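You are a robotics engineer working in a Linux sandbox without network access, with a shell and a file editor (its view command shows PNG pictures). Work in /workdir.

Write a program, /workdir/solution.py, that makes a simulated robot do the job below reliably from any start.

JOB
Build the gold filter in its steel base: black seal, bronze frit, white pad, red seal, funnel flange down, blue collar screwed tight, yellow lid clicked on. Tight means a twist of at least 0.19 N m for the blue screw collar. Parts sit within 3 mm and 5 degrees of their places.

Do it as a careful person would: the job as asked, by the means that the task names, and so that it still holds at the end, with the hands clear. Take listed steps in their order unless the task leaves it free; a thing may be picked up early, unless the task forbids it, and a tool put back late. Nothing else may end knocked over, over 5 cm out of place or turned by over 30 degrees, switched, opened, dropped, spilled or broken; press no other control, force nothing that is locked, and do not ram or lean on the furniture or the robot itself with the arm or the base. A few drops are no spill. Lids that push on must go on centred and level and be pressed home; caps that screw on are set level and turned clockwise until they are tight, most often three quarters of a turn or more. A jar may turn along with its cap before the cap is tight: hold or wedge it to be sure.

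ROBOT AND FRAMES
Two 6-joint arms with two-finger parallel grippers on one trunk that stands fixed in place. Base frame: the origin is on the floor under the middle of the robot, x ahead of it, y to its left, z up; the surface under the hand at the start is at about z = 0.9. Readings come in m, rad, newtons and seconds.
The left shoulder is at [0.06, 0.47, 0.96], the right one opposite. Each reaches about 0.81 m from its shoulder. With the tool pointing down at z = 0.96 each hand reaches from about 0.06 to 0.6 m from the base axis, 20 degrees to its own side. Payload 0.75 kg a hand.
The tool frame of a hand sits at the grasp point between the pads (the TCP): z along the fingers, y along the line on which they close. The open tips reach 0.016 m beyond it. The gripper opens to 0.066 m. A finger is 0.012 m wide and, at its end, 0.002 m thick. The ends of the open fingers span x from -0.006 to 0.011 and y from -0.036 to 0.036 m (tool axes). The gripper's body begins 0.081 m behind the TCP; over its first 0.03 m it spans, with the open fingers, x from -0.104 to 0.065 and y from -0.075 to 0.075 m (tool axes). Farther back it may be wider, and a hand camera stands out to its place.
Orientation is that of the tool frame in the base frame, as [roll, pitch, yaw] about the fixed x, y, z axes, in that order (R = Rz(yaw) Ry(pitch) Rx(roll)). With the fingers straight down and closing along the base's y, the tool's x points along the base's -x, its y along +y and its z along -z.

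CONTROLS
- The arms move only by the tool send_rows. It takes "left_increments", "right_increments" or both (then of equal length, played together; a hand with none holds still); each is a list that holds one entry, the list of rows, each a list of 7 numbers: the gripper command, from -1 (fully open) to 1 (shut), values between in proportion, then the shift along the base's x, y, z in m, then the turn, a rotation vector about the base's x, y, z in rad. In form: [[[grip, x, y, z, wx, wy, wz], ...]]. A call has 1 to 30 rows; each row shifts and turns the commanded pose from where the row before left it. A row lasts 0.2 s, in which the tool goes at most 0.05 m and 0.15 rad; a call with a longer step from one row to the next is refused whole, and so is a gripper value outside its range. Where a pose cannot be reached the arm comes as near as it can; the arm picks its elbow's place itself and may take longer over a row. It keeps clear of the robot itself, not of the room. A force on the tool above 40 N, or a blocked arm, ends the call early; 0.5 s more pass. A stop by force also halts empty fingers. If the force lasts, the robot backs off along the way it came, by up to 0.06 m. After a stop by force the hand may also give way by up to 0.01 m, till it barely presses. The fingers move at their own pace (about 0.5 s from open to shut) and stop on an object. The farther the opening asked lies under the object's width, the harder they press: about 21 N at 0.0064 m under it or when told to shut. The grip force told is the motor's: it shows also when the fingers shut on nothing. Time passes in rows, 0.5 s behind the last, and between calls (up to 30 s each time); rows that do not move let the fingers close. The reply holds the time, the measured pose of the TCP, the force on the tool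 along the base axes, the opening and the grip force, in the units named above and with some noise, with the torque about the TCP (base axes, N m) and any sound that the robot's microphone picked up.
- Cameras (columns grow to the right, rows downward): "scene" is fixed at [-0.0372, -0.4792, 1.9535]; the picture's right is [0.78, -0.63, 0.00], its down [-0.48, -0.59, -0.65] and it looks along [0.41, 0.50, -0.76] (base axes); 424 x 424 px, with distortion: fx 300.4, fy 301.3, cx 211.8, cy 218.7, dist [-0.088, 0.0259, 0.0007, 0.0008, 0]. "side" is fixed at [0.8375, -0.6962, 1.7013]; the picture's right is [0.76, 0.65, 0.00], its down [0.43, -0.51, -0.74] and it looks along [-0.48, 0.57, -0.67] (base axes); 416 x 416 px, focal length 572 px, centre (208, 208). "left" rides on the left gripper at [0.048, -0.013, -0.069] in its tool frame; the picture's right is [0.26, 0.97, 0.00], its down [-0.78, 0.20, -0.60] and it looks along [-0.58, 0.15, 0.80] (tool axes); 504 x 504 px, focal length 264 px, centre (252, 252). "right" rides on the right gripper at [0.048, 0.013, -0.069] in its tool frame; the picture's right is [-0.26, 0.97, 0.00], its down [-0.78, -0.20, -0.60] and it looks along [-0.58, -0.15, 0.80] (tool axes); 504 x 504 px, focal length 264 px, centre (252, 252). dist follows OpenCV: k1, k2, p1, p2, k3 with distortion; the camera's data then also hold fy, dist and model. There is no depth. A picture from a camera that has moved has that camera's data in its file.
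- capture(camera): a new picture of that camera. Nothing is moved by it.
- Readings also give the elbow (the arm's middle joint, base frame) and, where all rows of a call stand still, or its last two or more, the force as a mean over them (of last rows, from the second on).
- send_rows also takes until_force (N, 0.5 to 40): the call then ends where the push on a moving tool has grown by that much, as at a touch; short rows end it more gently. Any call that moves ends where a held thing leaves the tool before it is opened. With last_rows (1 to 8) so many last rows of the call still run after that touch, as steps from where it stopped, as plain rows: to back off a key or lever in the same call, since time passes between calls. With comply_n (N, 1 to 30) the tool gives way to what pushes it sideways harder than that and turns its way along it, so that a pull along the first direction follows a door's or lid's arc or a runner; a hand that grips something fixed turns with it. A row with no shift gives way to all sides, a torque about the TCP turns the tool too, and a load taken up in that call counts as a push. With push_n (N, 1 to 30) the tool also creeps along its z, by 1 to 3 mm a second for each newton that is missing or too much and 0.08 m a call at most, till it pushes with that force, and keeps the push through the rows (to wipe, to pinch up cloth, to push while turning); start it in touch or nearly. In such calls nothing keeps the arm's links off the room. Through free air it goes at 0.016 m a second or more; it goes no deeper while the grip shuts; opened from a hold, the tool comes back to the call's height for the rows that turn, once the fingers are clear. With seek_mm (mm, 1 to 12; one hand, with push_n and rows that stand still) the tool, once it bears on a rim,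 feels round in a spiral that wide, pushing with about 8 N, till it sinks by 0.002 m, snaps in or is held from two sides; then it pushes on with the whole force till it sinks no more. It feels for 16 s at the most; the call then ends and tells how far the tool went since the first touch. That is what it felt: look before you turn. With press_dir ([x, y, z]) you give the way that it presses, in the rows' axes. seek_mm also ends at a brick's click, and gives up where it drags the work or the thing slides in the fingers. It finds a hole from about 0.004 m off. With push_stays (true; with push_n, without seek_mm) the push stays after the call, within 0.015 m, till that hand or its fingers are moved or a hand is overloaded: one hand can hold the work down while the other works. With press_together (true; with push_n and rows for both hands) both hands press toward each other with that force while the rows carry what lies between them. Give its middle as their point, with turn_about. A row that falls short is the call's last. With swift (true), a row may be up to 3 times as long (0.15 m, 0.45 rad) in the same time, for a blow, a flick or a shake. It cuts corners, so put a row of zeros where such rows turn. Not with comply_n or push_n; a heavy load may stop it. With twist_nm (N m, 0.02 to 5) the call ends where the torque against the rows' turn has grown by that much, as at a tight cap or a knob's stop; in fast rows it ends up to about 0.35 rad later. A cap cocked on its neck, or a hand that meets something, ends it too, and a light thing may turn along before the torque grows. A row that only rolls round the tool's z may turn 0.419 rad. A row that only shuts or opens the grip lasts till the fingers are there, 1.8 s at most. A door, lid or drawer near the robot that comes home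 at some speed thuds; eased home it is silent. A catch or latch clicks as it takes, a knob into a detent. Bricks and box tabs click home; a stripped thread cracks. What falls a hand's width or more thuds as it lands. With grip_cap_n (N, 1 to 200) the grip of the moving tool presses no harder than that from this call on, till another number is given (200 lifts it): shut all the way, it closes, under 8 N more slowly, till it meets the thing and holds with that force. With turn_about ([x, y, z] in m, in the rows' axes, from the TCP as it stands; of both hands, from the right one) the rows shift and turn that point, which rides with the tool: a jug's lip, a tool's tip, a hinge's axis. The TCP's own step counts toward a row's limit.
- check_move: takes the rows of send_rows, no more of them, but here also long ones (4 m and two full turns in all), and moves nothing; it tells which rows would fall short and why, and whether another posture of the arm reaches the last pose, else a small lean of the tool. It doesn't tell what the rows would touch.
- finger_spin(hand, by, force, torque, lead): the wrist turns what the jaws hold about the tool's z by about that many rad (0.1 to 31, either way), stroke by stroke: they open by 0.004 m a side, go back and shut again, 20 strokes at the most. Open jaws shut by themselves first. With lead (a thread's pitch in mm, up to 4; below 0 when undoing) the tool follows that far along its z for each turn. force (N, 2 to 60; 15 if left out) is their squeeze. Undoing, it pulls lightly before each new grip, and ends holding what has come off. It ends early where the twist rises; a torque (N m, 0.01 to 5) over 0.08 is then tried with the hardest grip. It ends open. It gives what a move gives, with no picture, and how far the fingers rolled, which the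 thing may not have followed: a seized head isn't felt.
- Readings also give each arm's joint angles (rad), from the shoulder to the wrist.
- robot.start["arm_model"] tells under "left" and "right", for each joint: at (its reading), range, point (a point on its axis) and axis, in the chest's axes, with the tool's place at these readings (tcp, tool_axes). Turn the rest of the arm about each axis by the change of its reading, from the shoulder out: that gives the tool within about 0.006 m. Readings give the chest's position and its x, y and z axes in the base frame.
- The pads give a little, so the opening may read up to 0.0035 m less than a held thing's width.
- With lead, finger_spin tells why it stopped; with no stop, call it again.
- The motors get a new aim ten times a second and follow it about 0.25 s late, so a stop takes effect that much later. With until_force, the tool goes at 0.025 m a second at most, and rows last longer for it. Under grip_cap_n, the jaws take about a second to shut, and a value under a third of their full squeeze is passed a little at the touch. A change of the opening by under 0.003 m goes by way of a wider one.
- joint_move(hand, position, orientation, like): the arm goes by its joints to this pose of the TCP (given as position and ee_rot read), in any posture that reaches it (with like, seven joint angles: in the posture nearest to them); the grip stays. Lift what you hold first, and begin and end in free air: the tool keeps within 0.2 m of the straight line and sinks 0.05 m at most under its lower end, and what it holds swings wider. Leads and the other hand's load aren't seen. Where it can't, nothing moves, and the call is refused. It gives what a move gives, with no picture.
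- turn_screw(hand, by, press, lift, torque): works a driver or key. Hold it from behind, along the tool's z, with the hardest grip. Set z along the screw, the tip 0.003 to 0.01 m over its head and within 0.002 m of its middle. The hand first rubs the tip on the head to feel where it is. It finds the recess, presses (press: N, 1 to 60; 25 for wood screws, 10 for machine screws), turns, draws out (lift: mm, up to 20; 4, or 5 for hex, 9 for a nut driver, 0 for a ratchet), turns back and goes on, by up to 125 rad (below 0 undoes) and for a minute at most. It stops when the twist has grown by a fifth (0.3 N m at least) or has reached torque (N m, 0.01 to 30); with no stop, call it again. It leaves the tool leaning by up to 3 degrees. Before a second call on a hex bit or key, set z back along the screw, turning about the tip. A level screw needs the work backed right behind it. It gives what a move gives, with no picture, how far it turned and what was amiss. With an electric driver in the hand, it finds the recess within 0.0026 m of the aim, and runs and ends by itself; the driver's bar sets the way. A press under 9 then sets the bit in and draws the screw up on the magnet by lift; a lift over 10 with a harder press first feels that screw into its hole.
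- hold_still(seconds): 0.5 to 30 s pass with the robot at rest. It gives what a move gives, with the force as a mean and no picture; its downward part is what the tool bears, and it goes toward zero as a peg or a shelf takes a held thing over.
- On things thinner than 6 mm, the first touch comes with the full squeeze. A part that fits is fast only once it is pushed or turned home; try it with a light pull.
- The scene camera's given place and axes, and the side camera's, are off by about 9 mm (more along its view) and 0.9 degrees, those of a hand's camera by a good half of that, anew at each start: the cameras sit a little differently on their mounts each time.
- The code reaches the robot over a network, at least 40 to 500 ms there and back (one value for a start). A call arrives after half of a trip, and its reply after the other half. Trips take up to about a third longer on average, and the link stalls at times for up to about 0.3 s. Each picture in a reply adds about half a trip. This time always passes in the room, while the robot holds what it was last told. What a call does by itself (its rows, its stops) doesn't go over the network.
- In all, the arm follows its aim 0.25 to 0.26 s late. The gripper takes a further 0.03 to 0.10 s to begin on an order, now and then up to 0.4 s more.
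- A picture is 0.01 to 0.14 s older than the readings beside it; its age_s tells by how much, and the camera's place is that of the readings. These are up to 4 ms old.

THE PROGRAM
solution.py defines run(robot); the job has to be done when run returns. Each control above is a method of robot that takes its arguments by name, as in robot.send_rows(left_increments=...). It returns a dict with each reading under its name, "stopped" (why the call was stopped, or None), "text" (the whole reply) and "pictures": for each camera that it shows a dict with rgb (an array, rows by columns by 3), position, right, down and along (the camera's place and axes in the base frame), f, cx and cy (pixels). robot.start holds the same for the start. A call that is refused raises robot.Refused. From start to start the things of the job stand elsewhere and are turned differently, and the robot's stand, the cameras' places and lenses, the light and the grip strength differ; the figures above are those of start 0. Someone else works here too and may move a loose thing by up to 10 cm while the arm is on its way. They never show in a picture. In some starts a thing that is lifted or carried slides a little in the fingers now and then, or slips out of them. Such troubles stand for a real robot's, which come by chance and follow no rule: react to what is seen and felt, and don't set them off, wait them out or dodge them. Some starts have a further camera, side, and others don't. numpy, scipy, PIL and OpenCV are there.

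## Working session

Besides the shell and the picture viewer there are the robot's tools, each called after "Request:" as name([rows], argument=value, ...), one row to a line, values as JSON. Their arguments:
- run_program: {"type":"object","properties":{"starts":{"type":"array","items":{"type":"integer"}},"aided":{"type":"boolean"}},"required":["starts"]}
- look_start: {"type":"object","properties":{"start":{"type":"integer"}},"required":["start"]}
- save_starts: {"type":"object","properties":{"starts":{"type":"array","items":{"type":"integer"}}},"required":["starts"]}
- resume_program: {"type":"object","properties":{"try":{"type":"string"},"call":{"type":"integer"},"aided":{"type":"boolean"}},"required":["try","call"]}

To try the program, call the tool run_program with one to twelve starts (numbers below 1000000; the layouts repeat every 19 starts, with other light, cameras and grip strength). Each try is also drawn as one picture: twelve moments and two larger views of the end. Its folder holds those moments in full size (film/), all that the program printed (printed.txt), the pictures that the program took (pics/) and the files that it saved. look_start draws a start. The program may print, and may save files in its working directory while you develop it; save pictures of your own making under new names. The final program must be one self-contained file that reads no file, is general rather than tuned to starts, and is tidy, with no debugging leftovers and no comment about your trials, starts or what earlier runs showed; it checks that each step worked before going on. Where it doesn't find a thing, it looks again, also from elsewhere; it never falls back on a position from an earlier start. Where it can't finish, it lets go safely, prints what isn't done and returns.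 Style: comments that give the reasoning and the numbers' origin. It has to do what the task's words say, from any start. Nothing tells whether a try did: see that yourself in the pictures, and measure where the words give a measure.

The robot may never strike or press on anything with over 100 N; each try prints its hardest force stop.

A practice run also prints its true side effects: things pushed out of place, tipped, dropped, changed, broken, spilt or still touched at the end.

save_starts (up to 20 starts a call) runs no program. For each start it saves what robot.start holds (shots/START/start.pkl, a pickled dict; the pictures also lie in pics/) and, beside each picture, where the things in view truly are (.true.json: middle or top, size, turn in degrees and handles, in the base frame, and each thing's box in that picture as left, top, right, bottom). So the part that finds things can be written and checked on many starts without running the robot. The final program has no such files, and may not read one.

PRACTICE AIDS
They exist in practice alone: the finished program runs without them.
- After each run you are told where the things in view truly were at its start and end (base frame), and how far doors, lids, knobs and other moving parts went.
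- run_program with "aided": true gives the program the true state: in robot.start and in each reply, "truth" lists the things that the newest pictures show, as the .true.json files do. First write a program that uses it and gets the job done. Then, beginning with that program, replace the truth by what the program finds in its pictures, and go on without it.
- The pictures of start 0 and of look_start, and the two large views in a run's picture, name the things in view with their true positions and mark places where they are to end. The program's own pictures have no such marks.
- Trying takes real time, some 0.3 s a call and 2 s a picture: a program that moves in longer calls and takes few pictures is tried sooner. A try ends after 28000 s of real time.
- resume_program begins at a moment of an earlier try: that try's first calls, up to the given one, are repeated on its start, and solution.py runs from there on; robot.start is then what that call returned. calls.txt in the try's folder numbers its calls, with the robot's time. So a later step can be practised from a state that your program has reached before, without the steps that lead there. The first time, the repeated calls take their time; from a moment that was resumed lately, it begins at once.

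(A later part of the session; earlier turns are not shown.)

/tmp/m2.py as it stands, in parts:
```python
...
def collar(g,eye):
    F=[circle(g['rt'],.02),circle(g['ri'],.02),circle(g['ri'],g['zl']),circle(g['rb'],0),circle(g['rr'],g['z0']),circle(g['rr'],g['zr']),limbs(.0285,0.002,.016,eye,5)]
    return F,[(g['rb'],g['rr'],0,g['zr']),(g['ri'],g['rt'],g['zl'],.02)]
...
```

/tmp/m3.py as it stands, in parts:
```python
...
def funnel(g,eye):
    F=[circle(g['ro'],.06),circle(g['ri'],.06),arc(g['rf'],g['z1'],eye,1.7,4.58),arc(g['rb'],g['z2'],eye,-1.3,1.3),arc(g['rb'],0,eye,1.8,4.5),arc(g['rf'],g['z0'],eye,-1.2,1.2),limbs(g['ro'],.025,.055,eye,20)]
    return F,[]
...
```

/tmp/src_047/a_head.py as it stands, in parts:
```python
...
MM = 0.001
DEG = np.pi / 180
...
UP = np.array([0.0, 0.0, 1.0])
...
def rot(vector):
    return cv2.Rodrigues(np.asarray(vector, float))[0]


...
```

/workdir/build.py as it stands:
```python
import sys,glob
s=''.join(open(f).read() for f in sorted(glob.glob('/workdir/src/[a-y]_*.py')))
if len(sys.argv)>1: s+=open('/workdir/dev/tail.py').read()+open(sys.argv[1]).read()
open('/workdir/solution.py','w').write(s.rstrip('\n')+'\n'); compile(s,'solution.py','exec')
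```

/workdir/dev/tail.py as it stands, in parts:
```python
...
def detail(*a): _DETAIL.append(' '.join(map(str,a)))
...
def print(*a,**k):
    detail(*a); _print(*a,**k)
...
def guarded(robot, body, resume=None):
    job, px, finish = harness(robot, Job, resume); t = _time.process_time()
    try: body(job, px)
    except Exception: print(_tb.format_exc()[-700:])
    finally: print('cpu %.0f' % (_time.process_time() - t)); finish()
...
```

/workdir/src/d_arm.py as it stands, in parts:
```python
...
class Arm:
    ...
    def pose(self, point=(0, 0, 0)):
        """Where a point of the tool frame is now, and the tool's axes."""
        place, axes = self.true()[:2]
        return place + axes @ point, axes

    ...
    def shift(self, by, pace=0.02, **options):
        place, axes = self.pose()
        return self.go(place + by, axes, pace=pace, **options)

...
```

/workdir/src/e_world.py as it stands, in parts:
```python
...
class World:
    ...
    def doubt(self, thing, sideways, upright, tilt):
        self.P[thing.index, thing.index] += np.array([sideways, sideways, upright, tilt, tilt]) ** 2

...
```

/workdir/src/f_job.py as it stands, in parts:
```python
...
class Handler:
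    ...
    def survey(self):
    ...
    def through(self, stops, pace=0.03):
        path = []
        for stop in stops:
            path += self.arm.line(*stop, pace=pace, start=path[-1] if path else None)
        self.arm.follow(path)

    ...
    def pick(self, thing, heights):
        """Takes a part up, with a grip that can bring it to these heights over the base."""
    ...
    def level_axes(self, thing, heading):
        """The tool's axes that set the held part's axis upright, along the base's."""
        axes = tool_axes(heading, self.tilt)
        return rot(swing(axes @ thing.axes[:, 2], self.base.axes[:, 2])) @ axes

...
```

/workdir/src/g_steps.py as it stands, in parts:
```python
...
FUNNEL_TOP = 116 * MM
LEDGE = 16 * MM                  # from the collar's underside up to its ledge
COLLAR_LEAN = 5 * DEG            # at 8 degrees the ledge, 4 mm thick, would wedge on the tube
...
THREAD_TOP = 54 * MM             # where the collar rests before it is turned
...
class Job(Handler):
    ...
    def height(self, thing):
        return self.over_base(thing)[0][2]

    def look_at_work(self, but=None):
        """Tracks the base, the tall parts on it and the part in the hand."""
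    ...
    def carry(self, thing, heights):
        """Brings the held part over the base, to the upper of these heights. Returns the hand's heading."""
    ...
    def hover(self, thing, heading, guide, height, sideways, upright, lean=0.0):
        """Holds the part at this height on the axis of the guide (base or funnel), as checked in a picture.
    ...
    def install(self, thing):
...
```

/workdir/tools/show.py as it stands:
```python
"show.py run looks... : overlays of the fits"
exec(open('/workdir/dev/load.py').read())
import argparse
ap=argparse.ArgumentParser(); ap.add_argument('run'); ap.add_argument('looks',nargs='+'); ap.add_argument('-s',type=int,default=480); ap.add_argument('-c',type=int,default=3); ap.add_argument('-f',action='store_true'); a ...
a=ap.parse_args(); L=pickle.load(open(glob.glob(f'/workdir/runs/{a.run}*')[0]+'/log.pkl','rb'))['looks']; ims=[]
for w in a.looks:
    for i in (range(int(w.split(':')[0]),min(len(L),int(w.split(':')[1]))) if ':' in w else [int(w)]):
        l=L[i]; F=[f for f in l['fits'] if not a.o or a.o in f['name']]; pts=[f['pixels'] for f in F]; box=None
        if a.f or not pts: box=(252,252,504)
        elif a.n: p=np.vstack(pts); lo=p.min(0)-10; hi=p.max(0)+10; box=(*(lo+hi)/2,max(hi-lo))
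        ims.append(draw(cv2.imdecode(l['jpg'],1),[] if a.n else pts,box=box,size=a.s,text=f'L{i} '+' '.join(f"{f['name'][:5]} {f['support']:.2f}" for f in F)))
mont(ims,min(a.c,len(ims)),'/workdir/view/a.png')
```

```bash
cd /workdir; awk "/MARK 'bronze frit'/,/MARK 'secure bronze frit'/" runs/048_start207/detail.txt | grep -v " base  " | cut -c1-215 | head -75; python tools/show.py 048_start207 43 44 -s 500 -c 2 -n
```

```text
MARK 'bronze frit' call 42 t 71.7 {}
PLAN bronze frit left tilt 8 heading -35
   [43] send_rows l 8  p [0.5097, 0.1578, 0.9956] F [6.9, -5.0, 2.9] Mz -0.03 w 0.0658
  [44] L17 l bronze frit view 1.00 sup 1.00 surp 1.1 [-0.9 -3.5 -0.2] [-0.1  0.1]  TRUE [0.503, 0.149, 0.917] yaw -77.0 tilt 0
   [45] send_rows l 4  p [0.5046, 0.1518, 0.9437] F [2.2, -1.6, 1.3] Mz 0.01 w 0.0658
  [46] L18 l bronze frit view 1.00 sup 1.00 surp 1.1 [-0.8 -0.1  1.1] [ 0.2 -0.2]  TRUE [0.503, 0.149, 0.917] yaw -77.0 tilt 0
   [47] send_rows l 5  p [0.506, 0.1519, 0.9423] F [-1.4, 1.3, -1.0] Mz 0.0 w 0.0658
   [48] send_rows l 4  p [0.5047, 0.1523, 0.9253] F [0.4, -1.6, 2.3] Mz -0.01 w 0.0658
  [49] L19 l bronze frit view 1.00 sup 0.98 surp 0.6 [-0.  -0.1  0.4] [ 0.1 -0.1]  TRUE [0.503, 0.149, 0.917] yaw -77.0 tilt 0
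   [50] send_rows l 5  p [0.5051, 0.1528, 0.9219] F [-0.8, 0.9, 1.0] Mz -0.01 w 0.0658
   [51] send_rows l 5  p [0.5064, 0.1531, 0.9248] F [-2.2, 0.5, -0.6] Mz -0.06 w 0.0658
   [52] send_rows l 5  p [0.5062, 0.1526, 0.9252] F [0.8, -0.6, -1.0] Mz 0.01 w 0.0658
  [53] L20 l bronze frit view 1.00 sup 0.98 surp 0.5 [-0.1  0.  -0.1] [ 0.1 -0.1]  TRUE [0.503, 0.149, 0.917] yaw -77.0 tilt 0
   [54] send_rows l 1 {'grip_cap_n': 8} p [0.5063, 0.1521, 0.9259] F [-1.1, 0.7, -0.5] Mz -0.03 w 0.036
   [55] send_rows l 5  p [0.5066, 0.1518, 0.9456] F [0.4, 0.0, -2.2] Mz -0.04 w 0.0369
  [56] L21 l bronze frit view 1.00 sup 0.31 surp 5.3 [-2.4  4.  -2.2] [-3.  -3.7] over [121.  128.5  34.1] 0.7 TRUE [124. 130.  15.] tilt 0
  [56] L21 l bronze frit view 1.00 sup 0.66 surp 5.2 [ -0.6   4.4 -15.7] [-3.2  0.2] over [121.  128.5  34.1] 0.7 TRUE [124. 130.  15.] tilt 0
MARK 'carry bronze frit' call 56 t 91.3 {}
   [57] send_rows l 13  p [0.5068, 0.1519, 0.9461] F [1.7, -2.2, 1.2] Mz -0.04 w 0.0143 stopped in row 1 (left hand): the held thing left the tool; the commanded pose is now the measured one
bronze frit: it slipped out of the fingers; trying again
MARK 'recover bronze frit' call 57 t 92.8 {}
   [58] send_rows l 1  p [0.5067, 0.1519, 0.9461] F [2.6, -2.4, 1.1] Mz 0.04 w 0.066
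   [59] send_rows l 4  p [0.5084, 0.1508, 1.0193] F [-7.1, 5.5, -3.5] Mz -0.04 w 0.066
   [60] send_rows l 8  p [0.3297, 0.15, 1.1186] F [4.0, -5.7, 2.5] Mz -0.03 w 0.066
  [61] L22 l collar      view 0.00 sup 0.00 surp 0.0 [0. 0. 0.] [0. 0.]  TRUE [0.475, -0.285, 0.91] yaw -139.0 tilt 0
  [61] L22 l red seal    view 1.00 sup 1.00 surp 0.4 [ 0.5  1.6 -1.1] [0.1 0.1]  TRUE [0.486, 0.22, 0.916] yaw -77.0 tilt 0
  [61] L22 l bronze frit view 1.00 sup 1.00 surp 0.3 [-0.6  0.5  2.1] [-1.4  4. ]  TRUE [0.506, 0.152, 0.917] yaw -80.0 tilt 0
  [61] L22 l lid         view 0.00 sup 0.00 surp 0.0 [0. 0. 0.] [0. 0.]  TRUE [0.437, -0.162, 0.906] yaw -76.0 tilt 0
  [61] L22 l white pad   view 1.00 sup 1.00 surp 0.2 [ 0.1  0.  -0.1] [-0.  0.]  TRUE [0.416, 0.203, 0.916] yaw -77.0 tilt 0
  [61] L22 l funnel      view 0.00 sup 0.00 surp 0.0 [0. 0. 0.] [0. 0.]  TRUE [0.354, -0.117, 0.93] yaw -66.0 tilt 0
PLAN bronze frit left tilt 8 heading -34
   [62] send_rows l 10  p [0.5161, 0.1619, 0.9905] F [5.4, -3.1, 1.6] Mz 0.02 w 0.066
PLAN bronze frit left tilt 8 heading -35
   [64] send_rows l 5  p [0.5091, 0.1555, 0.9917] F [-3.5, 2.5, -0.4] Mz -0.01 w 0.066
PLAN bronze frit left tilt 12 heading -20
   [66] send_rows l 4  p [0.5109, 0.156, 0.9952] F [-7.2, 5.1, -2.9] Mz -0.02 w 0.066
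  [67] L25 l bronze frit view 1.00 sup 1.00 surp 0.6 [-0.2 -0.3  0.3] [-0.6 -0.1]  TRUE [0.506, 0.152, 0.917] yaw -80.0 tilt 0
   [68] send_rows l 4  p [0.5092, 0.1569, 0.9452] F [3.4, -3.5, 2.0] Mz -0.02 w 0.066
  [69] L26 l bronze frit view 1.00 sup 0.90 surp 3.9 [-0.8 -0.1  0.3] [-0.3 -2.6]  TRUE [0.506, 0.152, 0.917] yaw -80.0 tilt 0
   [70] send_rows l 5  p [0.5086, 0.1554, 0.9442] F [-4.5, 4.6, -1.9] Mz -0.02 w 0.066
   [71] send_rows l 5  p [0.5109, 0.1536, 0.9453] F [-3.3, 0.7, -0.5] Mz -0.02 w 0.066
   [72] send_rows l 5  p [0.5111, 0.154, 0.9452] F [0.4, -1.4, -0.2] Mz 0.0 w 0.066
   [73] send_rows l 4  p [0.5084, 0.1551, 0.9278] F [6.2, -4.6, 0.8] Mz 0.01 w 0.066
  [74] L27 l bronze frit view 1.00 sup 1.00 surp 3.0 [-0.3 -0.  -0.5] [-0.2 -1.4]  TRUE [0.506, 0.152, 0.917] yaw -80.0 tilt 0
   [75] send_rows l 5  p [0.5088, 0.1549, 0.9218] F [8.8, -6.5, 0.4] Mz 0.01 w 0.066
   [76] send_rows l 5  p [0.5089, 0.1544, 0.9259] F [2.3, -2.0, 1.1] Mz -0.03 w 0.066
   [77] send_rows l 5  p [0.5091, 0.1553, 0.9258] F [-5.1, 3.6, -1.8] Mz 0.0 w 0.066
  [78] L28 l bronze frit view 1.00 sup 1.00 surp 2.1 [0.5 0.1 0.4] [-0.1 -0.6]  TRUE [0.506, 0.152, 0.917] yaw -80.0 tilt 0
   [79] send_rows l 1 {'grip_cap_n': 8} p [0.5097, 0.1547, 0.9257] F [1.7, -0.5, 0.7] Mz 0.03 w 0.036
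   [80] send_rows l 5  p [0.5092, 0.1552, 0.9454] F [0.5, -0.4, -1.7] Mz -0.01 w 0.036
  [81] L29 l bronze frit view 1.00 sup 0.95 surp 0.3 [-0.2  0.1  0.1] [-0.1 -0.3] over [122.8 132.3  31.9] 2.2 TRUE [123. 130.  35.] tilt 1
  [81] L29 l bronze frit view 1.00 sup 0.95 surp 0.1 [-0.2  0.1  0.1] [-0.1 -0.3] over [122.8 132.3  31.9] 2.2 TRUE [123. 130.  35.] tilt 1
MARK 'carry bronze frit+' call 81 t 127.6 {}
   [82] send_rows l 13  p [0.3804, 0.0302, 1.0239] F [-4.0, 5.6, -2.0] Mz 0.06 w 0.036
  [83] L30 l bronze frit view 1.00 sup 0.29 surp 2.6 [-0.4  0.5 -0.2] [ 0.1 -0.4] over [ -6.8   3.9 114.7] 1.5 TRUE [ -6.   4. 109.] tilt 3
  [83] L30 l bronze frit view 1.00 sup 0.95 surp 1.8 [ 0.1 -0.3 -5.5] [-0.7 -0.9] over [ -6.8   3.9 114.7] 1.5 TRUE [ -6.   4. 109.] tilt 3
SLID bronze frit call 83 [0.6 0.  5.5] 1
   [84] send_rows l 4  p [0.388, 0.0262, 0.9956] F [5.1, -4.7, 1.7] Mz -0.04 w 0.0248 stopped in row 4 (left hand): the held thing left the tool; the commanded pose is now the measured one
bronze frit: it slipped out of the fingers; trying again
MARK 'recover bronze frit+' call 84 t 134.1 {}
   [85] send_rows l 1  p [0.387, 0.0266, 0.9956] F [3.1, -4.8, 1.8] Mz 0.01 w 0.0656
   [86] send_rows l 3  p [0.3868, 0.0265, 1.0242] F [-5.3, 7.4, -3.5] Mz 0.01 w 0.0656
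   [87] send_rows l 10  p [0.3178, 0.04, 1.1131] F [-1.9, 3.1, -2.6] Mz -0.04 w 0.0656
  [88] L31 l collar      view 0.00 sup 0.00 surp 0.0 [0. 0. 0.] [0. 0.]  TRUE [0.475, -0.285, 0.91] yaw -139.0 tilt 0
  [88] L31 l red seal    view 0.00 sup 0.00 surp 0.0 [0. 0. 0.] [0. 0.]  TRUE [0.486, 0.22, 0.916] yaw -76.0 tilt 0
  [88] L31 l lid         view 1.00 sup 0.98 surp 0.4 [ 1.8  1.6 -1.9] [ 0.2 -0. ]  TRUE [0.437, -0.162, 0.906] yaw -76.0 tilt 0
  [88] L31 l white pad   view 1.00 sup 1.00 surp 0.4 [0.1 0.2 0.2] [-0. -0.]  TRUE [0.416, 0.203, 0.916] yaw -76.0 tilt 0
  [88] L31 l funnel      view 1.00 sup 0.84 surp 1.0 [ 0.1  0.1 -0.4] [ 0.  -0.2]  TRUE [0.354, -0.117, 0.93] yaw -66.0 tilt 0
   [89] send_rows l 5  p [0.2962, 0.0751, 1.0983] F [6.0, -8.5, 4.6] Mz 0.01 w 0.0656
  [90] L32 l collar      view 0.00 sup 0.00 surp 0.0 [0. 0. 0.] [0. 0.]  TRUE [0.475, -0.285, 0.91] yaw -139.0 tilt 0
  [90] L32 l red seal    view 1.00 sup 1.00 surp 0.6 [ 0.1  2.1 -0.5] [0.2 0.1]  TRUE [0.486, 0.22, 0.916] yaw -76.0 tilt 0
  [90] L32 l lid         view 0.00 sup 0.00 surp 0.0 [0. 0. 0.] [0. 0.]  TRUE [0.437, -0.162, 0.906] yaw -76.0 tilt 0
  [90] L32 l white pad   view 1.00 sup 1.00 surp 0.6 [ 0.2  0.1 -0. ] [-0.  0.]  TRUE [0.416, 0.203, 0.916] yaw -76.0 tilt 0
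  [90] L32 l funnel      view 0.43 sup 0.88 surp 1.0 [ 0.2  0.2 -0.8] [0.1 0.1]  TRUE [0.354, -0.117, 0.93] yaw -66.0 tilt 0
   [91] send_rows l 6  p [0.325, 0.0258, 1.1073] F [2.0, -3.8, 2.9] Mz 0.03 w 0.0656
```

View /workdir/view/a.png

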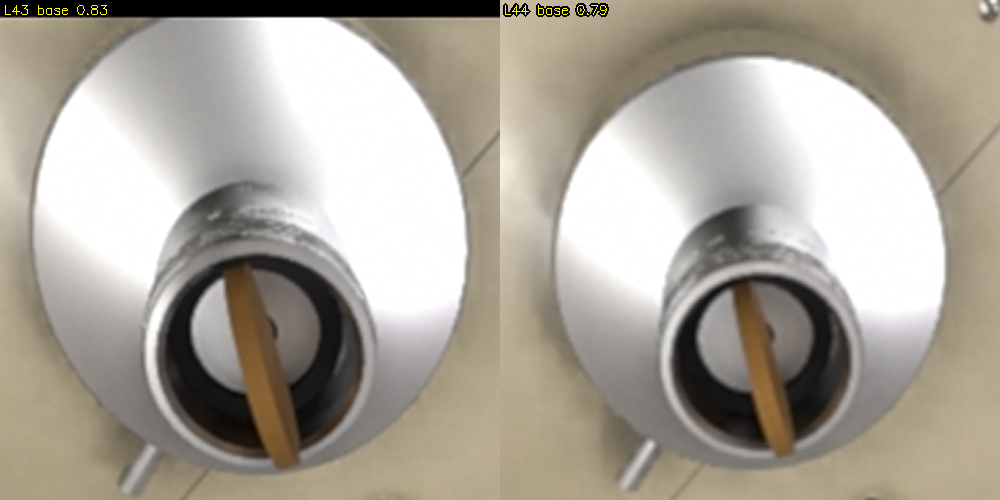

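```bash
cd /workdir && for d in runs/04[01568]*/detail.txt runs/039*/detail.txt; do n=$(awk "/MARK 'above collar'/,/MARK 'secure collar'/" $d | grep -c "send_rows . 1[0-9] \|send_rows . 2[0-9] "); p=$(grep "PLAN collar" $d | tail -1 | cut -d' ' -f3,5); echo -n "${d:5:3}_$(echo ${d:14:3} | tr -d '/d'):$n($p) "; done; echo; awk "/MARK 'above collar'/,/MARK 'secure collar'/" runs/048_start206/detail.txt | grep -v " base  " | cut -c1-200 | head -70
```

```text
040_70:1(right 16) 040_71:2(right 0) 040_75:1(right 20) 040_76:1(right 8) 040_77:2(right 20) 040_78:2(right 0) 040_79:1(right 12) 040_80:1(right 24) 041_81:1(right 0) 041_82:1(right 28) 041_83:1(right 20) 041_84:2(right 28) 041_85:1(right 36) 041_86:1(right 0) 041_87:1(right 20) 041_88:2(right 0) 045_100:1(right 0) 045_102:4(right 20) 045_103:1(right 28) 045_107:1(right 0) 046_102:1(right 20) 046_103:2(left 28) 046_104:2(right 36) 046_110:1(right 8) 046_47:1(right 36) 046_71:1(right 0) 048_203:4(right 16) 048_205:1(right 8) 048_206:3(right 24) 048_207:0() 039_67:1(right 0) 039_68:6(right 20) 039_69:1(right 0) 039_70:2(right 16) 039_71:1(right 0) 039_72:1(right 8) 039_73:2(right 24) 039_74:1(right 24) 
MARK 'above collar' call 200 t 321.3 {'heading': np.float64(0.7922327140324896)}
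   [201] send_rows r 3  p [0.4746, -0.0447, 1.0425] F [6.1, 5.6, 1.1] Mz 0.04 w 0.0562
   [202] send_rows r 5  p [0.4741, -0.0434, 1.0424] F [2.9, 3.1, -0.5] Mz -0.03 w 0.0562
  [203] L60 r funnel      view 0.56 sup 0.85 surp 0.6 [-0.1 -0.1  0.2] [0. 0.] over [-0.4 -0.4 56.4] 0.1 TRUE [ 0. -0. 56.] tilt 0
  [203] L60 r collar      view 1.00 sup 0.97 surp 0.3 [ 0.   0.  -0.1] [ 0. -0.] over [ -2.1   0.1 121.2] 4.9 TRUE [ -3.  -0. 121.] tilt 5
  [203] L60 r collar      view 1.00 sup 0.97 surp 0.0 [ 0.   0.1 -0.1] [ 0. -0.] over [ -2.1   0.1 121.2] 4.9 TRUE [ -3.  -0. 121.] tilt 5
   [204] send_rows r 5  p [0.4758, -0.0434, 1.0438] F [3.6, 3.4, 0.8] Mz 0.0 w 0.0562
  [205] L61 r funnel      view 0.50 sup 0.77 surp 0.4 [ 0. -0. -0.] [ 0. -0.] over [-0.5 -0.4 56.5] 0.1 TRUE [ 0. -0. 56.] tilt 0
  [205] L61 r collar      view 1.00 sup 0.98 surp 0.1 [ 0.  0. -0.] [-0.  0.] over [ -0.    0.1 122.7] 5.4 TRUE [ -1.  -0. 122.] tilt 6
  [205] L61 r collar      view 1.00 sup 0.98 surp 0.0 [ 0. -0. -0.] [-0.  0.] over [ -0.    0.1 122.7] 5.4 TRUE [ -1.  -0. 122.] tilt 6
   [206] send_rows r 3  p [0.4741, -0.0454, 1.0217] F [3.6, 2.5, 1.2] Mz 0.01 w 0.0562
   [207] send_rows r 5  p [0.4747, -0.0449, 1.0266] F [3.5, 3.3, -0.1] Mz 0.01 w 0.0562
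   [208] send_rows r 5  p [0.476, -0.0427, 1.0298] F [2.8, 2.5, -0.9] Mz -0.01 w 0.0562
   [209] send_rows r 5  p [0.4751, -0.044, 1.0287] F [-1.6, -1.2, -0.7] Mz 0.04 w 0.0562
  [210] L62 r funnel      view 0.64 sup 0.85 surp 0.5 [-0.1 -0.1  0. ] [-0.  0.] over [-0.4 -0.5 56.5] 0.1 TRUE [ 0. -0. 56.] tilt 0
  [210] L62 r collar      view 0.88 sup 0.97 surp 0.4 [ 0.  0. -0.] [ 0.1 -0.2] over [ -0.8  -0.8 107.5] 5.3 TRUE [ -2.  -1. 107.] tilt 6
  [210] L62 r collar      view 0.88 sup 0.96 surp 0.0 [ 0.1  0.1 -0. ] [ 0.1 -0.2] over [ -0.8  -0.8 107.5] 5.3 TRUE [ -2.  -1. 107.] tilt 6
   [211] send_rows r 16  p [0.4767, -0.0423, 1.0214] F [-2.9, -4.4, 2.1] Mz -0.04 w 0.0562
  [212] L63 r funnel      view 0.68 sup 0.82 surp 1.3 [-0.2 -0.1  0.4] [0.5 0.6] over [-0.5 -0.5 56.5] 0.1 TRUE [ 0. -0. 56.] tilt 1
  [212] L63 r collar      view 0.88 sup 0.98 surp 0.6 [-0.   0.1 -0. ] [0.3 0. ] over [ -0.8  -0.8 100.1] 1.2 TRUE [ -1.  -0. 100.] tilt 2
  [212] L63 r collar      view 0.88 sup 0.97 surp 0.0 [-0.   0.1 -0. ] [0.3 0. ] over [ -0.8  -0.8 100.1] 1.2 TRUE [ -1.  -0. 100.] tilt 2
   [213] send_rows r 2  p [0.4757, -0.0435, 1.0212] F [6.1, 7.4, 3.8] Mz -0.01 w 0.0562
   [214] send_rows r 5  p [0.475, -0.0449, 1.0214] F [5.5, 6.1, 1.4] Mz 0.02 w 0.0562
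   [215] send_rows r 5  p [0.4756, -0.0447, 1.0262] F [4.2, 4.6, 0.1] Mz 0.02 w 0.0562
  [216] L64 r funnel      view 0.67 sup 0.81 surp 1.7 [-0.1  0.1 -0. ] [-0.3 -0.3] over [-0.6 -0.6 56.6] 0.7 TRUE [ 0. -0. 56.] tilt 0
  [216] L64 r collar      view 0.88 sup 0.97 surp 0.5 [0. 0. 0.] [-0.2 -0.1] over [ -0.3  -1.7 105. ] 5.0 TRUE [ -1.  -2. 104.] tilt 5
  [216] L64 r collar      view 0.88 sup 0.96 surp 0.0 [ 0.1  0.  -0. ] [-0.2 -0.1] over [ -0.3  -1.7 105. ] 5.0 TRUE [ -1.  -2. 104.] tilt 5
   [217] send_rows r 5  p [0.4755, -0.0437, 1.0273] F [0.0, 0.7, -1.8] Mz 0.01 w 0.0562
  [218] L65 r funnel      view 0.65 sup 0.84 surp 1.3 [-0.   0.1  0. ] [-0.2 -0.2] over [-0.6 -0.5 56.6] 0.5 TRUE [ 0. -0. 56.] tilt 0
  [218] L65 r collar      view 0.88 sup 0.97 surp 0.1 [ 0. -0.  0.] [-0. -0.] over [ -0.3  -0.5 106.3] 5.3 TRUE [ -1.  -1. 106.] tilt 6
  [218] L65 r collar      view 0.88 sup 0.97 surp 0.0 [ 0.  0. -0.] [-0. -0.] over [ -0.3  -0.5 106.3] 5.3 TRUE [ -1.  -1. 106.] tilt 6
   [219] send_rows r 14  p [0.4776, -0.0431, 1.0212] F [-3.9, -4.6, 2.7] Mz 0.02 w 0.0562
  [220] L66 r funnel      view 0.68 sup 0.72 surp 0.7 [ 0.3 -0.   0.1] [0.1 0.1] over [-0.6 -0.5 56.6] 0.3 TRUE [ 1. -0. 56.] tilt 1
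  [220] L66 r collar      view 0.88 sup 0.96 surp 0.4 [-0.1  0.   0. ] [0.2 0.1] over [ 0.4 -0.7 99.7] 1.5 TRUE [  0.  -1. 100.] tilt 2
  [220] L66 r collar      view 0.88 sup 0.96 surp 0.0 [-0.1  0.   0. ] [0.2 0.1] over [ 0.4 -0.7 99.7] 1.5 TRUE [  0.  -1. 100.] tilt 2
   [221] send_rows r 2  p [0.4757, -0.0444, 1.0211] F [5.0, 5.7, 4.1] Mz 0.0 w 0.0562
   [222] send_rows r 5  p [0.4755, -0.0445, 1.0217] F [1.0, 2.1, -1.9] Mz 0.0 w 0.0562
   [223] send_rows r 5  p [0.4762, -0.043, 1.0279] F [3.4, 3.6, -1.2] Mz 0.0 w 0.0562
   [224] send_rows r 5  p [0.4766, -0.0451, 1.0279] F [0.5, 1.2, -2.2] Mz -0.02 w 0.0562
   [225] send_rows r 5  p [0.4754, -0.0442, 1.0296] F [0.9, 1.2, -2.2] Mz 0.03 w 0.0562
   [226] send_rows r 5  p [0.4761, -0.0438, 1.0289] F [3.8, 4.2, -0.6] Mz -0.03 w 0.0562
  [227] L67 r funnel      view 0.65 sup 0.85 surp 1.4 [-0.2 -0.  -0.1] [-0.3 -0.1] over [-0.4 -0.5 56.6] 0.5 TRUE [ 0. -0. 56.] tilt 0
  [227] L67 r collar      view 0.88 sup 0.96 surp 0.4 [ 0.1 -0.  -0. ] [-0.1 -0.1] over [  0.   -0.5 107.7] 5.5 TRUE [ -1.  -1. 107.] tilt 6
  [227] L67 r collar      view 0.88 sup 0.96 surp 0.0 [ 0.1 -0.  -0. ] [-0.1 -0.1] over [  0.   -0.5 107.7] 5.5 TRUE [ -1.  -1. 107.] tilt 6
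   [228] send_rows r 15  p [0.4771, -0.0434, 1.0153] F [-4.5, -5.5, -2.5] Mz -0.01 w 0.0562
  [229] L68 r funnel      view 0.72 sup 0.68 surp 3.1 [-0.1 -0.3  1. ] [ 0.4 -1. ] over [-0.5 -0.5 56.6] 0.3 TRUE [ 0. -0. 56.] tilt 0
  [229] L68 r collar      view 0.68 sup 0.95 surp 0.5 [-0.1  0.1  0. ] [0.2 0. ] over [-0.3 -1.4 93.4] 0.6 TRUE [-1. -1. 94.] tilt 1
  [229] L68 r collar      view 0.68 sup 0.96 surp 0.0 [-0.1  0.1  0.1] [0.2 0. ] over [-0.3 -1.4 93.4] 0.6 TRUE [-1. -1. 94.] tilt 1
   [230] send_rows r 4  p [0.4768, -0.0439, 0.9862] F [1.5, 1.5, 1.7] Mz 0.01 w 0.0562
   [231] send_rows r 5  p [0.4765, -0.0419, 0.9824] F [-3.3, -3.7, -2.0] Mz 0.03 w 0.0562
   [232] send_rows r 5  p [0.4786, -0.041, 0.9888] F [-0.3, -0.4, -0.8] Mz 0.03 w 0.0562
   [233] send_rows r 5  p [0.4772, -0.0408, 0.9842] F [2.3, 1.8, -0.7] Mz 0.01 w 0.0562
   [234] send_rows r 5  p [0.4769, -0.0416, 0.9827] F [4.0, 3.8, 0.9] Mz 0.0 w 0.0562
   [235] send_rows r 5  p [0.4775, -0.0414, 0.9868] F [1.1, 1.1, -0.7] Mz -0.01 w 0.0562
  [236] L69 r funnel      view 0.66 sup 0.50 surp 3.7 [-0.2 -1.   0.1] [-0.1  0.3] over [-0.5 -0.7 56.8] 0.9 TRUE [ 0.  1. 56.] tilt 0
  [236] L69 r funnel      view 0.64 sup 0.65 surp 1.8 [ 0.3  0.7 -0. ] [-0.4  0.5] over [-0.5 -0.7 56.8] 0.9 TRUE [ 0.  1. 56.] tilt 0
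  [236] L69 r collar      view 0.41 sup 0.92 surp 0.6 [-0.  -0.1  0. ] [-0.2 -0.1] over [-0.   0.4 65.7] 0.1 TRUE [ 0.  1. 65.] tilt 0
  [236] L69 r collar      view 0.41 sup 0.94 surp 0.1 [-0.  -0.1  0. ] [-0.4 -0. ] over [-0.   0.4 65.7] 0.1 TRUE [ 0.  1. 65.] tilt 0
LET GO collar [-0.   0.3 65.7] 0.2
   [237] send_rows r 1  p [0.4777, -0.0412, 0.9875] F [1.2, 2.2, -1.5] Mz 0.0 w 0.0661
MARK 'secure collar' call 237 t 381.4 {}
```

```bash
cd /workdir && cat > dev/thr.py <<'E'
VARIANTS = {'A': (5, [(-1.5, 2, 5), (1.5, 6, 5), (0.5, 11, 0)]),
            'B': (10, [(-2.5, 0, 10), (1.5, 0.5, 10), (1.5, 3.5, 5), (1, 7, 1), (0.5, 11, 0)]),
            'C': (8, [(-2, 0, 8), (2.5, 0.5, 8), (2, 5, 4), (0.5, 11, 0)])}
def thread(job, collar, heading, v):
    lean, stops = VARIANTS[v]
    job.hover(collar, heading, job.funnel, FUNNEL_TOP - LEDGE + 6 * MM, 0.8 * MM, 2 * MM, lean * DEG)
    top, outward = job.funnel.pose((0, 0, job.funnel.shape.height))[0], rot(UP * heading)[:, 0]
    ledge = collar.place + collar.axes[:, 2] * LEDGE
    level = job.level_axes(collar, heading)
    job.through([(top + (outward * out - UP * down) * MM, level @ rot([0, -t * DEG, 0]), ledge) for out, down, t in stops], 0.002)
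    job.world.doubt(job.funnel, 0.4 * MM, 0, 1 * DEG)
    job.look_at_work()
    return job.height(collar) < FUNNEL_TOP - LEDGE - 1.5 * MM
def run(robot):
    def body(job, px):
        job.survey(); job.install(job.funnel); c = job.things['collar']
        heights = (THREAD_TOP, FUNNEL_TOP + 0.02); job.pick(c, heights); heading = job.carry(c, heights)
        job.hover(c, heading, job.funnel, FUNNEL_TOP + 7 * MM, 1.5 * MM, 3 * MM, COLLAR_LEAN)
        R = {v: '' for v in VARIANTS}
        try:
            for k in range(15):
                v = list(VARIANTS)[k % len(VARIANTS)]; detail('TRY', v)
                ok = thread(job, c, heading, v); R[v] += '+' if ok else '-'
                job.arm.shift(UP * (FUNNEL_TOP - LEDGE + 6 * MM - job.height(c)), pace=0.004)
                job.world.doubt(job.funnel, 0.4 * MM, 0.5 * MM, 1 * DEG)
        finally: print('tilt', round(job.tilt / DEG), R)
    guarded(robot, body)
E
python build.py dev/thr.py
```

```text
(no output)
```

Request:
run_program(starts=[206,203,102,68,104,88], aided=true)

```text
start 206: the program ran to its end; ended at 452 s after 260 calls; force stops 0; side effects: gf collar is still touched; picture: runs/049_start206/film.png
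truly, at the start (base frame, m): steel filter base middle [0.469, -0.046, 0.93], turned 96.0 degrees; black seal middle [0.365, 0.063, 0.916], turned -89.0 degrees; bronze frit middle [0.437, 0.064, 0.917], turned -89.0 degrees; white filter pad middle [0.364, 0.135, 0.916], turned -89.0 degrees; red seal middle [0.436, 0.136, 0.916], turned -89.0 degrees; clear filter funnel middle [0.355, -0.034, 0.93], turned -145.0 degrees; blue screw collar middle [0.475, -0.177, 0.91], turned 59.0 degrees; yellow funnel lid middle [0.346, -0.188, 0.906], turned 115.0 degrees; disc rest middle [0.401, 0.099, 0.907], turned -89.0 degrees
truly, at the end (base frame, m): steel filter base middle [0.469, -0.046, 0.93], turned 96.0 degrees; black seal middle [0.365, 0.063, 0.916], turned -89.0 degrees; bronze frit middle [0.437, 0.064, 0.917], turned -89.0 degrees; white filter pad middle [0.364, 0.135, 0.916], turned -89.0 degrees; red seal middle [0.436, 0.136, 0.916], turned -89.0 degrees; clear filter funnel middle [0.48, -0.045, 0.985], turned -150.0 degrees; blue screw collar middle [0.48, -0.046, 1.014], turned 74.0 degrees; yellow funnel lid middle [0.346, -0.188, 0.906], turned 115.0 degrees; disc rest middle [0.401, 0.099, 0.907], turned -89.0 degrees; waste bottle cap middle [0.715, 0.065, 1.064], turned -90.0 degrees; waste bottle middle [0.715, 0.065, 0.986], turned -90.0 degrees; short stir bar middle [0.724, -0.085, 0.908], turned -82.0 degrees; glass dish middle [0.735, -0.085, 0.907], turned -90.0 degrees; long stir bar middle [0.746, -0.085, 0.908], turned -102.0 degrees; memory module middle [0.662, -0.295, 0.905], turned -85.0 degrees; wash bottle middle [0.726, 0.174, 1.005], turned -30.0 degrees
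funnel: it is not where it was; trying again
SLID collar call 138 [-1.   0.2  0.1] 6
tilt 24 {'A': '-+--+', 'B': '++-++', 'C': '-++++'}
cpu 34

start 203: the program ran to its end; ended at 360 s after 235 calls; force stops 0; side effects: gf collar is still touched; picture: runs/049_start203/film.png
truly, at the start (base frame, m): steel filter base middle [0.451, -0.103, 0.93], turned 156.0 degrees; black seal middle [0.281, 0.071, 0.916], turned -105.0 degrees; bronze frit middle [0.35, 0.052, 0.917], turned -105.0 degrees; white filter pad middle [0.3, 0.141, 0.916], turned -105.0 degrees; red seal middle [0.369, 0.122, 0.916], turned -105.0 degrees; clear filter funnel middle [0.298, -0.07, 0.93], turned 96.0 degrees; blue screw collar middle [0.407, -0.326, 0.91], turned 178.0 degrees; yellow funnel lid middle [0.472, 0.029, 0.906], turned -74.0 degrees; disc rest middle [0.325, 0.097, 0.907], turned -105.0 degrees; hood light switch middle [0.459, 0.25, 1.3], turned to 14.0 degrees (shut -14.0, open 14.0); waste bottle cap middle [0.665, 0.015, 1.064], turned -90.0 degrees; waste bottle middle [0.665, 0.015, 0.986], turned -90.0 degrees; memory module middle [0.612, -0.345, 0.905], turned -85.0 degrees; short stir bar middle [0.674, -0.135, 0.908], turned -82.0 degrees; wash bottle middle [0.676, 0.124, 1.005], turned -30.0 degrees; glass dish middle [0.685, -0.135, 0.907], turned -90.0 degrees
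truly, at the end (base frame, m): steel filter base middle [0.451, -0.103, 0.93], turned 156.0 degrees; black seal middle [0.281, 0.071, 0.916], turned -105.0 degrees; bronze frit middle [0.35, 0.052, 0.917], turned -105.0 degrees; white filter pad middle [0.3, 0.141, 0.916], turned -105.0 degrees; red seal middle [0.369, 0.122, 0.916], turned -105.0 degrees; clear filter funnel middle [0.456, -0.093, 0.985], turned 83.0 degrees; blue screw collar middle [0.456, -0.093, 1.016], turned -162.0 degrees; yellow funnel lid middle [0.472, 0.029, 0.906], turned -74.0 degrees; waste bottle cap middle [0.665, 0.015, 1.064], turned -90.0 degrees; waste bottle middle [0.665, 0.015, 0.986], turned -90.0 degrees; short stir bar middle [0.674, -0.135, 0.908], turned -82.0 degrees; disc rest middle [0.325, 0.097, 0.907], turned -105.0 degrees; glass dish middle [0.685, -0.135, 0.907], turned -90.0 degrees; long stir bar middle [0.696, -0.135, 0.908], turned -102.0 degrees; hood light switch middle [0.459, 0.25, 1.3], turned to 14.0 degrees (shut -14.0, open 14.0); wash bottle middle [0.676, 0.124, 1.005], turned -30.0 degrees
truly, parts that move: hood light switch turns from -14 (shut) to 14 (open) degrees: 14 at the start, 14 to 14 on the way, 14 at the end
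SLID collar call 98 [-1.  0.  0.] 8
tilt 16 {'A': '+++++', 'B': '+++++', 'C': '+++++'}
cpu 28

start 102: the program ran to its end; ended at 417 s after 236 calls; force stops 0; side effects: gf collar is still touched; picture: runs/049_start102/film.png
truly, at the start (base frame, m): steel filter base middle [0.437, -0.065, 0.93], turned 113.0 degrees; black seal middle [0.388, 0.127, 0.916], turned -88.0 degrees; bronze frit middle [0.46, 0.129, 0.917], turned -88.0 degrees; white filter pad middle [0.386, 0.199, 0.916], turned -88.0 degrees; red seal middle [0.458, 0.201, 0.916], turned -88.0 degrees; clear filter funnel middle [0.546, 0.146, 0.93], turned -91.0 degrees; blue screw collar middle [0.517, -0.246, 0.91], turned 58.0 degrees; yellow funnel lid middle [0.528, 0.055, 0.906], turned 75.0 degrees; disc rest middle [0.423, 0.164, 0.907], turned -88.0 degrees
truly, at the end (base frame, m): steel filter base middle [0.437, -0.065, 0.93], turned 113.0 degrees; black seal middle [0.388, 0.127, 0.916], turned -88.0 degrees; bronze frit middle [0.46, 0.129, 0.917], turned -88.0 degrees; white filter pad middle [0.386, 0.199, 0.916], turned -88.0 degrees; clear filter funnel middle [0.447, -0.06, 0.985], turned -141.0 degrees; blue screw collar middle [0.45, -0.059, 1.009], turned 80.0 degrees; yellow funnel lid middle [0.528, 0.055, 0.906], turned 75.0 degrees; disc rest middle [0.423, 0.164, 0.907], turned -88.0 degrees; memory module middle [0.712, -0.245, 0.905], turned -85.0 degrees; short stir bar middle [0.774, -0.035, 0.908], turned -82.0 degrees; glass dish middle [0.785, -0.035, 0.907], turned -90.0 degrees; waste bottle cap middle [0.765, 0.115, 1.064], turned -90.0 degrees; waste bottle middle [0.765, 0.115, 0.986], turned -90.0 degrees; long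 stir bar middle [0.796, -0.035, 0.908], turned -102.0 degrees; intake tray middle [0.745, -0.25, 0.916], turned -86.0 degrees; memory module middle [0.746, -0.252, 0.905], turned -87.0 degrees
funnel: it is not where it was; trying again
tilt 20 {'A': '+++++', 'B': '--+++', 'C': '+-++-'}
cpu 39

start 68: the program ran to its end; ended at 479 s after 306 calls; force stops 0; side effects: gf collar is still touched; picture: runs/049_start68/film.png
truly, at the start (base frame, m): steel filter base middle [0.427, -0.023, 0.93], turned -87.0 degrees; black seal middle [0.404, 0.131, 0.916], turned -100.0 degrees; bronze frit middle [0.475, 0.118, 0.917], turned -100.0 degrees; white filter pad middle [0.417, 0.201, 0.916], turned -100.0 degrees; red seal middle [0.488, 0.189, 0.916], turned -100.0 degrees; clear filter funnel middle [0.407, -0.136, 0.93], turned -14.0 degrees; blue screw collar middle [0.517, -0.169, 0.91], turned -89.0 degrees; yellow funnel lid middle [0.417, -0.33, 0.906], turned 110.0 degrees; disc rest middle [0.446, 0.16, 0.907], turned -100.0 degrees; hood light switch middle [0.559, 0.3, 1.3], turned to 14.0 degrees (shut -14.0, open 14.0)
truly, at the end (base frame, m): steel filter base middle [0.427, -0.023, 0.93], turned -87.0 degrees; black seal middle [0.404, 0.131, 0.916], turned -100.0 degrees; bronze frit middle [0.475, 0.118, 0.917], turned -100.0 degrees; white filter pad middle [0.417, 0.201, 0.916], turned -100.0 degrees; red seal middle [0.488, 0.189, 0.916], turned -100.0 degrees; clear filter funnel middle [0.416, -0.025, 0.985], turned -5.0 degrees; blue screw collar middle [0.416, -0.025, 1.014], turned -72.0 degrees; yellow funnel lid middle [0.417, -0.33, 0.906], turned 110.0 degrees; disc rest middle [0.446, 0.16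, 0.907], turned -100.0 degrees; waste bottle cap middle [0.765, 0.065, 1.064], turned -90.0 degrees; waste bottle middle [0.765, 0.065, 0.986], turned -90.0 degrees; hood light switch middle [0.559, 0.3, 1.3], turned to 14.0 degrees (shut -14.0, open 14.0); short stir bar middle [0.774, -0.085, 0.908], turned -82.0 degrees; glass dish middle [0.785, -0.085, 0.907], turned -90.0 degrees; long stir bar middle [0.796, -0.085, 0.908], turned -102.0 degrees; memory module middle [0.712, -0.295, 0.905], turned -85.0 degrees
truly, parts that move: hood light switch turns from -14 (shut) to 14 (open) degrees: 14 at the start, 14 to 14 on the way, 14 at the end
tilt 20 {'A': '----+', 'B': '+-+++', 'C': '-++++'}
cpu 43

start 104: the program ran to its end; ended at 449 s after 269 calls; force stops 0; side effects: gf collar is still touched; picture: runs/049_start104/film.png
truly, at the start (base frame, m): steel filter base middle [0.477, 0.005, 0.93], turned 67.0 degrees; black seal middle [0.34, 0.201, 0.916], turned -117.0 degrees; bronze frit middle [0.404, 0.169, 0.917], turned -117.0 degrees; white filter pad middle [0.372, 0.266, 0.916], turned -117.0 degrees; red seal middle [0.436, 0.233, 0.916], turned -117.0 degrees; clear filter funnel middle [0.347, 0.076, 0.93], turned -80.0 degrees; blue screw collar middle [0.505, -0.125, 0.91], turned 103.0 degrees; yellow funnel lid middle [0.373, -0.154, 0.906], turned -64.0 degrees; disc rest middle [0.388, 0.217, 0.907], turned -117.0 degrees; hood light switch middle [0.509, 0.35, 1.3], turned to 14.0 degrees (shut -14.0, open 14.0); waste bottle cap middle [0.715, 0.115, 1.064], turned -90.0 degrees
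truly, at the end (base frame, m): steel filter base middle [0.477, 0.005, 0.93], turned 67.0 degrees; black seal middle [0.34, 0.201, 0.916], turned -117.0 degrees; bronze frit middle [0.404, 0.169, 0.917], turned -117.0 degrees; white filter pad middle [0.372, 0.266, 0.916], turned -117.0 degrees; red seal middle [0.436, 0.233, 0.916], turned -117.0 degrees; clear filter funnel middle [0.487, 0.0, 0.985], turned -74.0 degrees; blue screw collar middle [0.487, -0.001, 1.016], turned 112.0 degrees; waste bottle cap middle [0.715, 0.115, 1.064], turned -90.0 degrees; waste bottle middle [0.715, 0.115, 0.986], turned -90.0 degrees; short stir bar middle [0.724, -0.035, 0.908], turned -82.0 degrees; disc rest middle [0.388, 0.217, 0.907], turned -117.0 degrees; glass dish middle [0.735, -0.035, 0.907], turned -90.0 degrees; long stir bar middle [0.746, -0.035, 0.908], turned -102.0 degrees; hood light switch middle [0.509, 0.35, 1.3], turned to 14.0 degrees (shut -14.0, open 14.0); memory module middle [0.662, -0.245, 0.905], turned -85.0 degrees; laptop memory module middle [0.728, -0.205, 0.905], turned -86.0 degrees
truly, parts that move: hood light switch turns from -14 (shut) to 14 (open) degrees: 14 at the start, 14 to 14 on the way, 14 at the end; left waste cupboard door turns from 0 (shut) to 108 (open) degrees: 0 at the start, 0 to 0 on the way, 0 at the end
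tilt 36 {'A': '+---+', 'B': '+-++-', 'C': '-+-++'}
cpu 32

start 88: the program ran to its end; ended at 299 s after 202 calls; force stops 0; side effects: gf collar is still touched; picture: runs/049_start88/film.png
truly, at the start (base frame, m): steel filter base middle [0.346, -0.078, 0.93], turned -89.0 degrees; black seal middle [0.286, 0.115, 0.916], turned -121.0 degrees; bronze frit middle [0.347, 0.077, 0.917], turned -121.0 degrees; white filter pad middle [0.324, 0.176, 0.916], turned -121.0 degrees; red seal middle [0.385, 0.138, 0.916], turned -121.0 degrees; clear filter funnel middle [0.467, 0.078, 0.93], turned 81.0 degrees; blue screw collar middle [0.423, -0.202, 0.91], turned 124.0 degrees; yellow funnel lid middle [0.478, -0.109, 0.906], turned -3.0 degrees; disc rest middle [0.335, 0.126, 0.907], turned -121.0 degrees; waste bottle cap middle [0.665, 0.065, 1.064], turned -90.0 degrees; waste bottle middle [0.665, 0.065, 0.986], turned -90.0 degrees; memory module middle [0.612, -0.295, 0.905], turned -85.0 degrees
truly, at the end (base frame, m): steel filter base middle [0.346, -0.078, 0.93], turned -89.0 degrees; black seal middle [0.286, 0.115, 0.916], turned -121.0 degrees; bronze frit middle [0.347, 0.077, 0.917], turned -121.0 degrees; white filter pad middle [0.324, 0.176, 0.916], turned -121.0 degrees; red seal middle [0.385, 0.138, 0.916], turned -121.0 degrees; clear filter funnel middle [0.335, -0.079, 0.985], turned 58.0 degrees; blue screw collar middle [0.335, -0.079, 1.014], turned 141.0 degrees; yellow funnel lid middle [0.478, -0.109, 0.906], turned -3.0 degrees; disc rest middle [0.335, 0.126, 0.907], turned -121.0 degrees; short stir bar middle [0.674, -0.085, 0.908], turned -82.0 degrees; waste bottle cap middle [0.665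, 0.065, 1.064], turned -90.0 degrees; waste bottle middle [0.665, 0.065, 0.986], turned -90.0 degrees; glass dish middle [0.685, -0.085, 0.907], turned -90.0 degrees; memory module middle [0.612, -0.295, 0.905], turned -85.0 degrees; long stir bar middle [0.696, -0.085, 0.908], turned -102.0 degrees; intake tray middle [0.645, -0.3, 0.916], turned -86.0 degrees
tilt 0 {'A': '+++-+', 'B': '+++++', 'C': '-+-++'}
cpu 30
```

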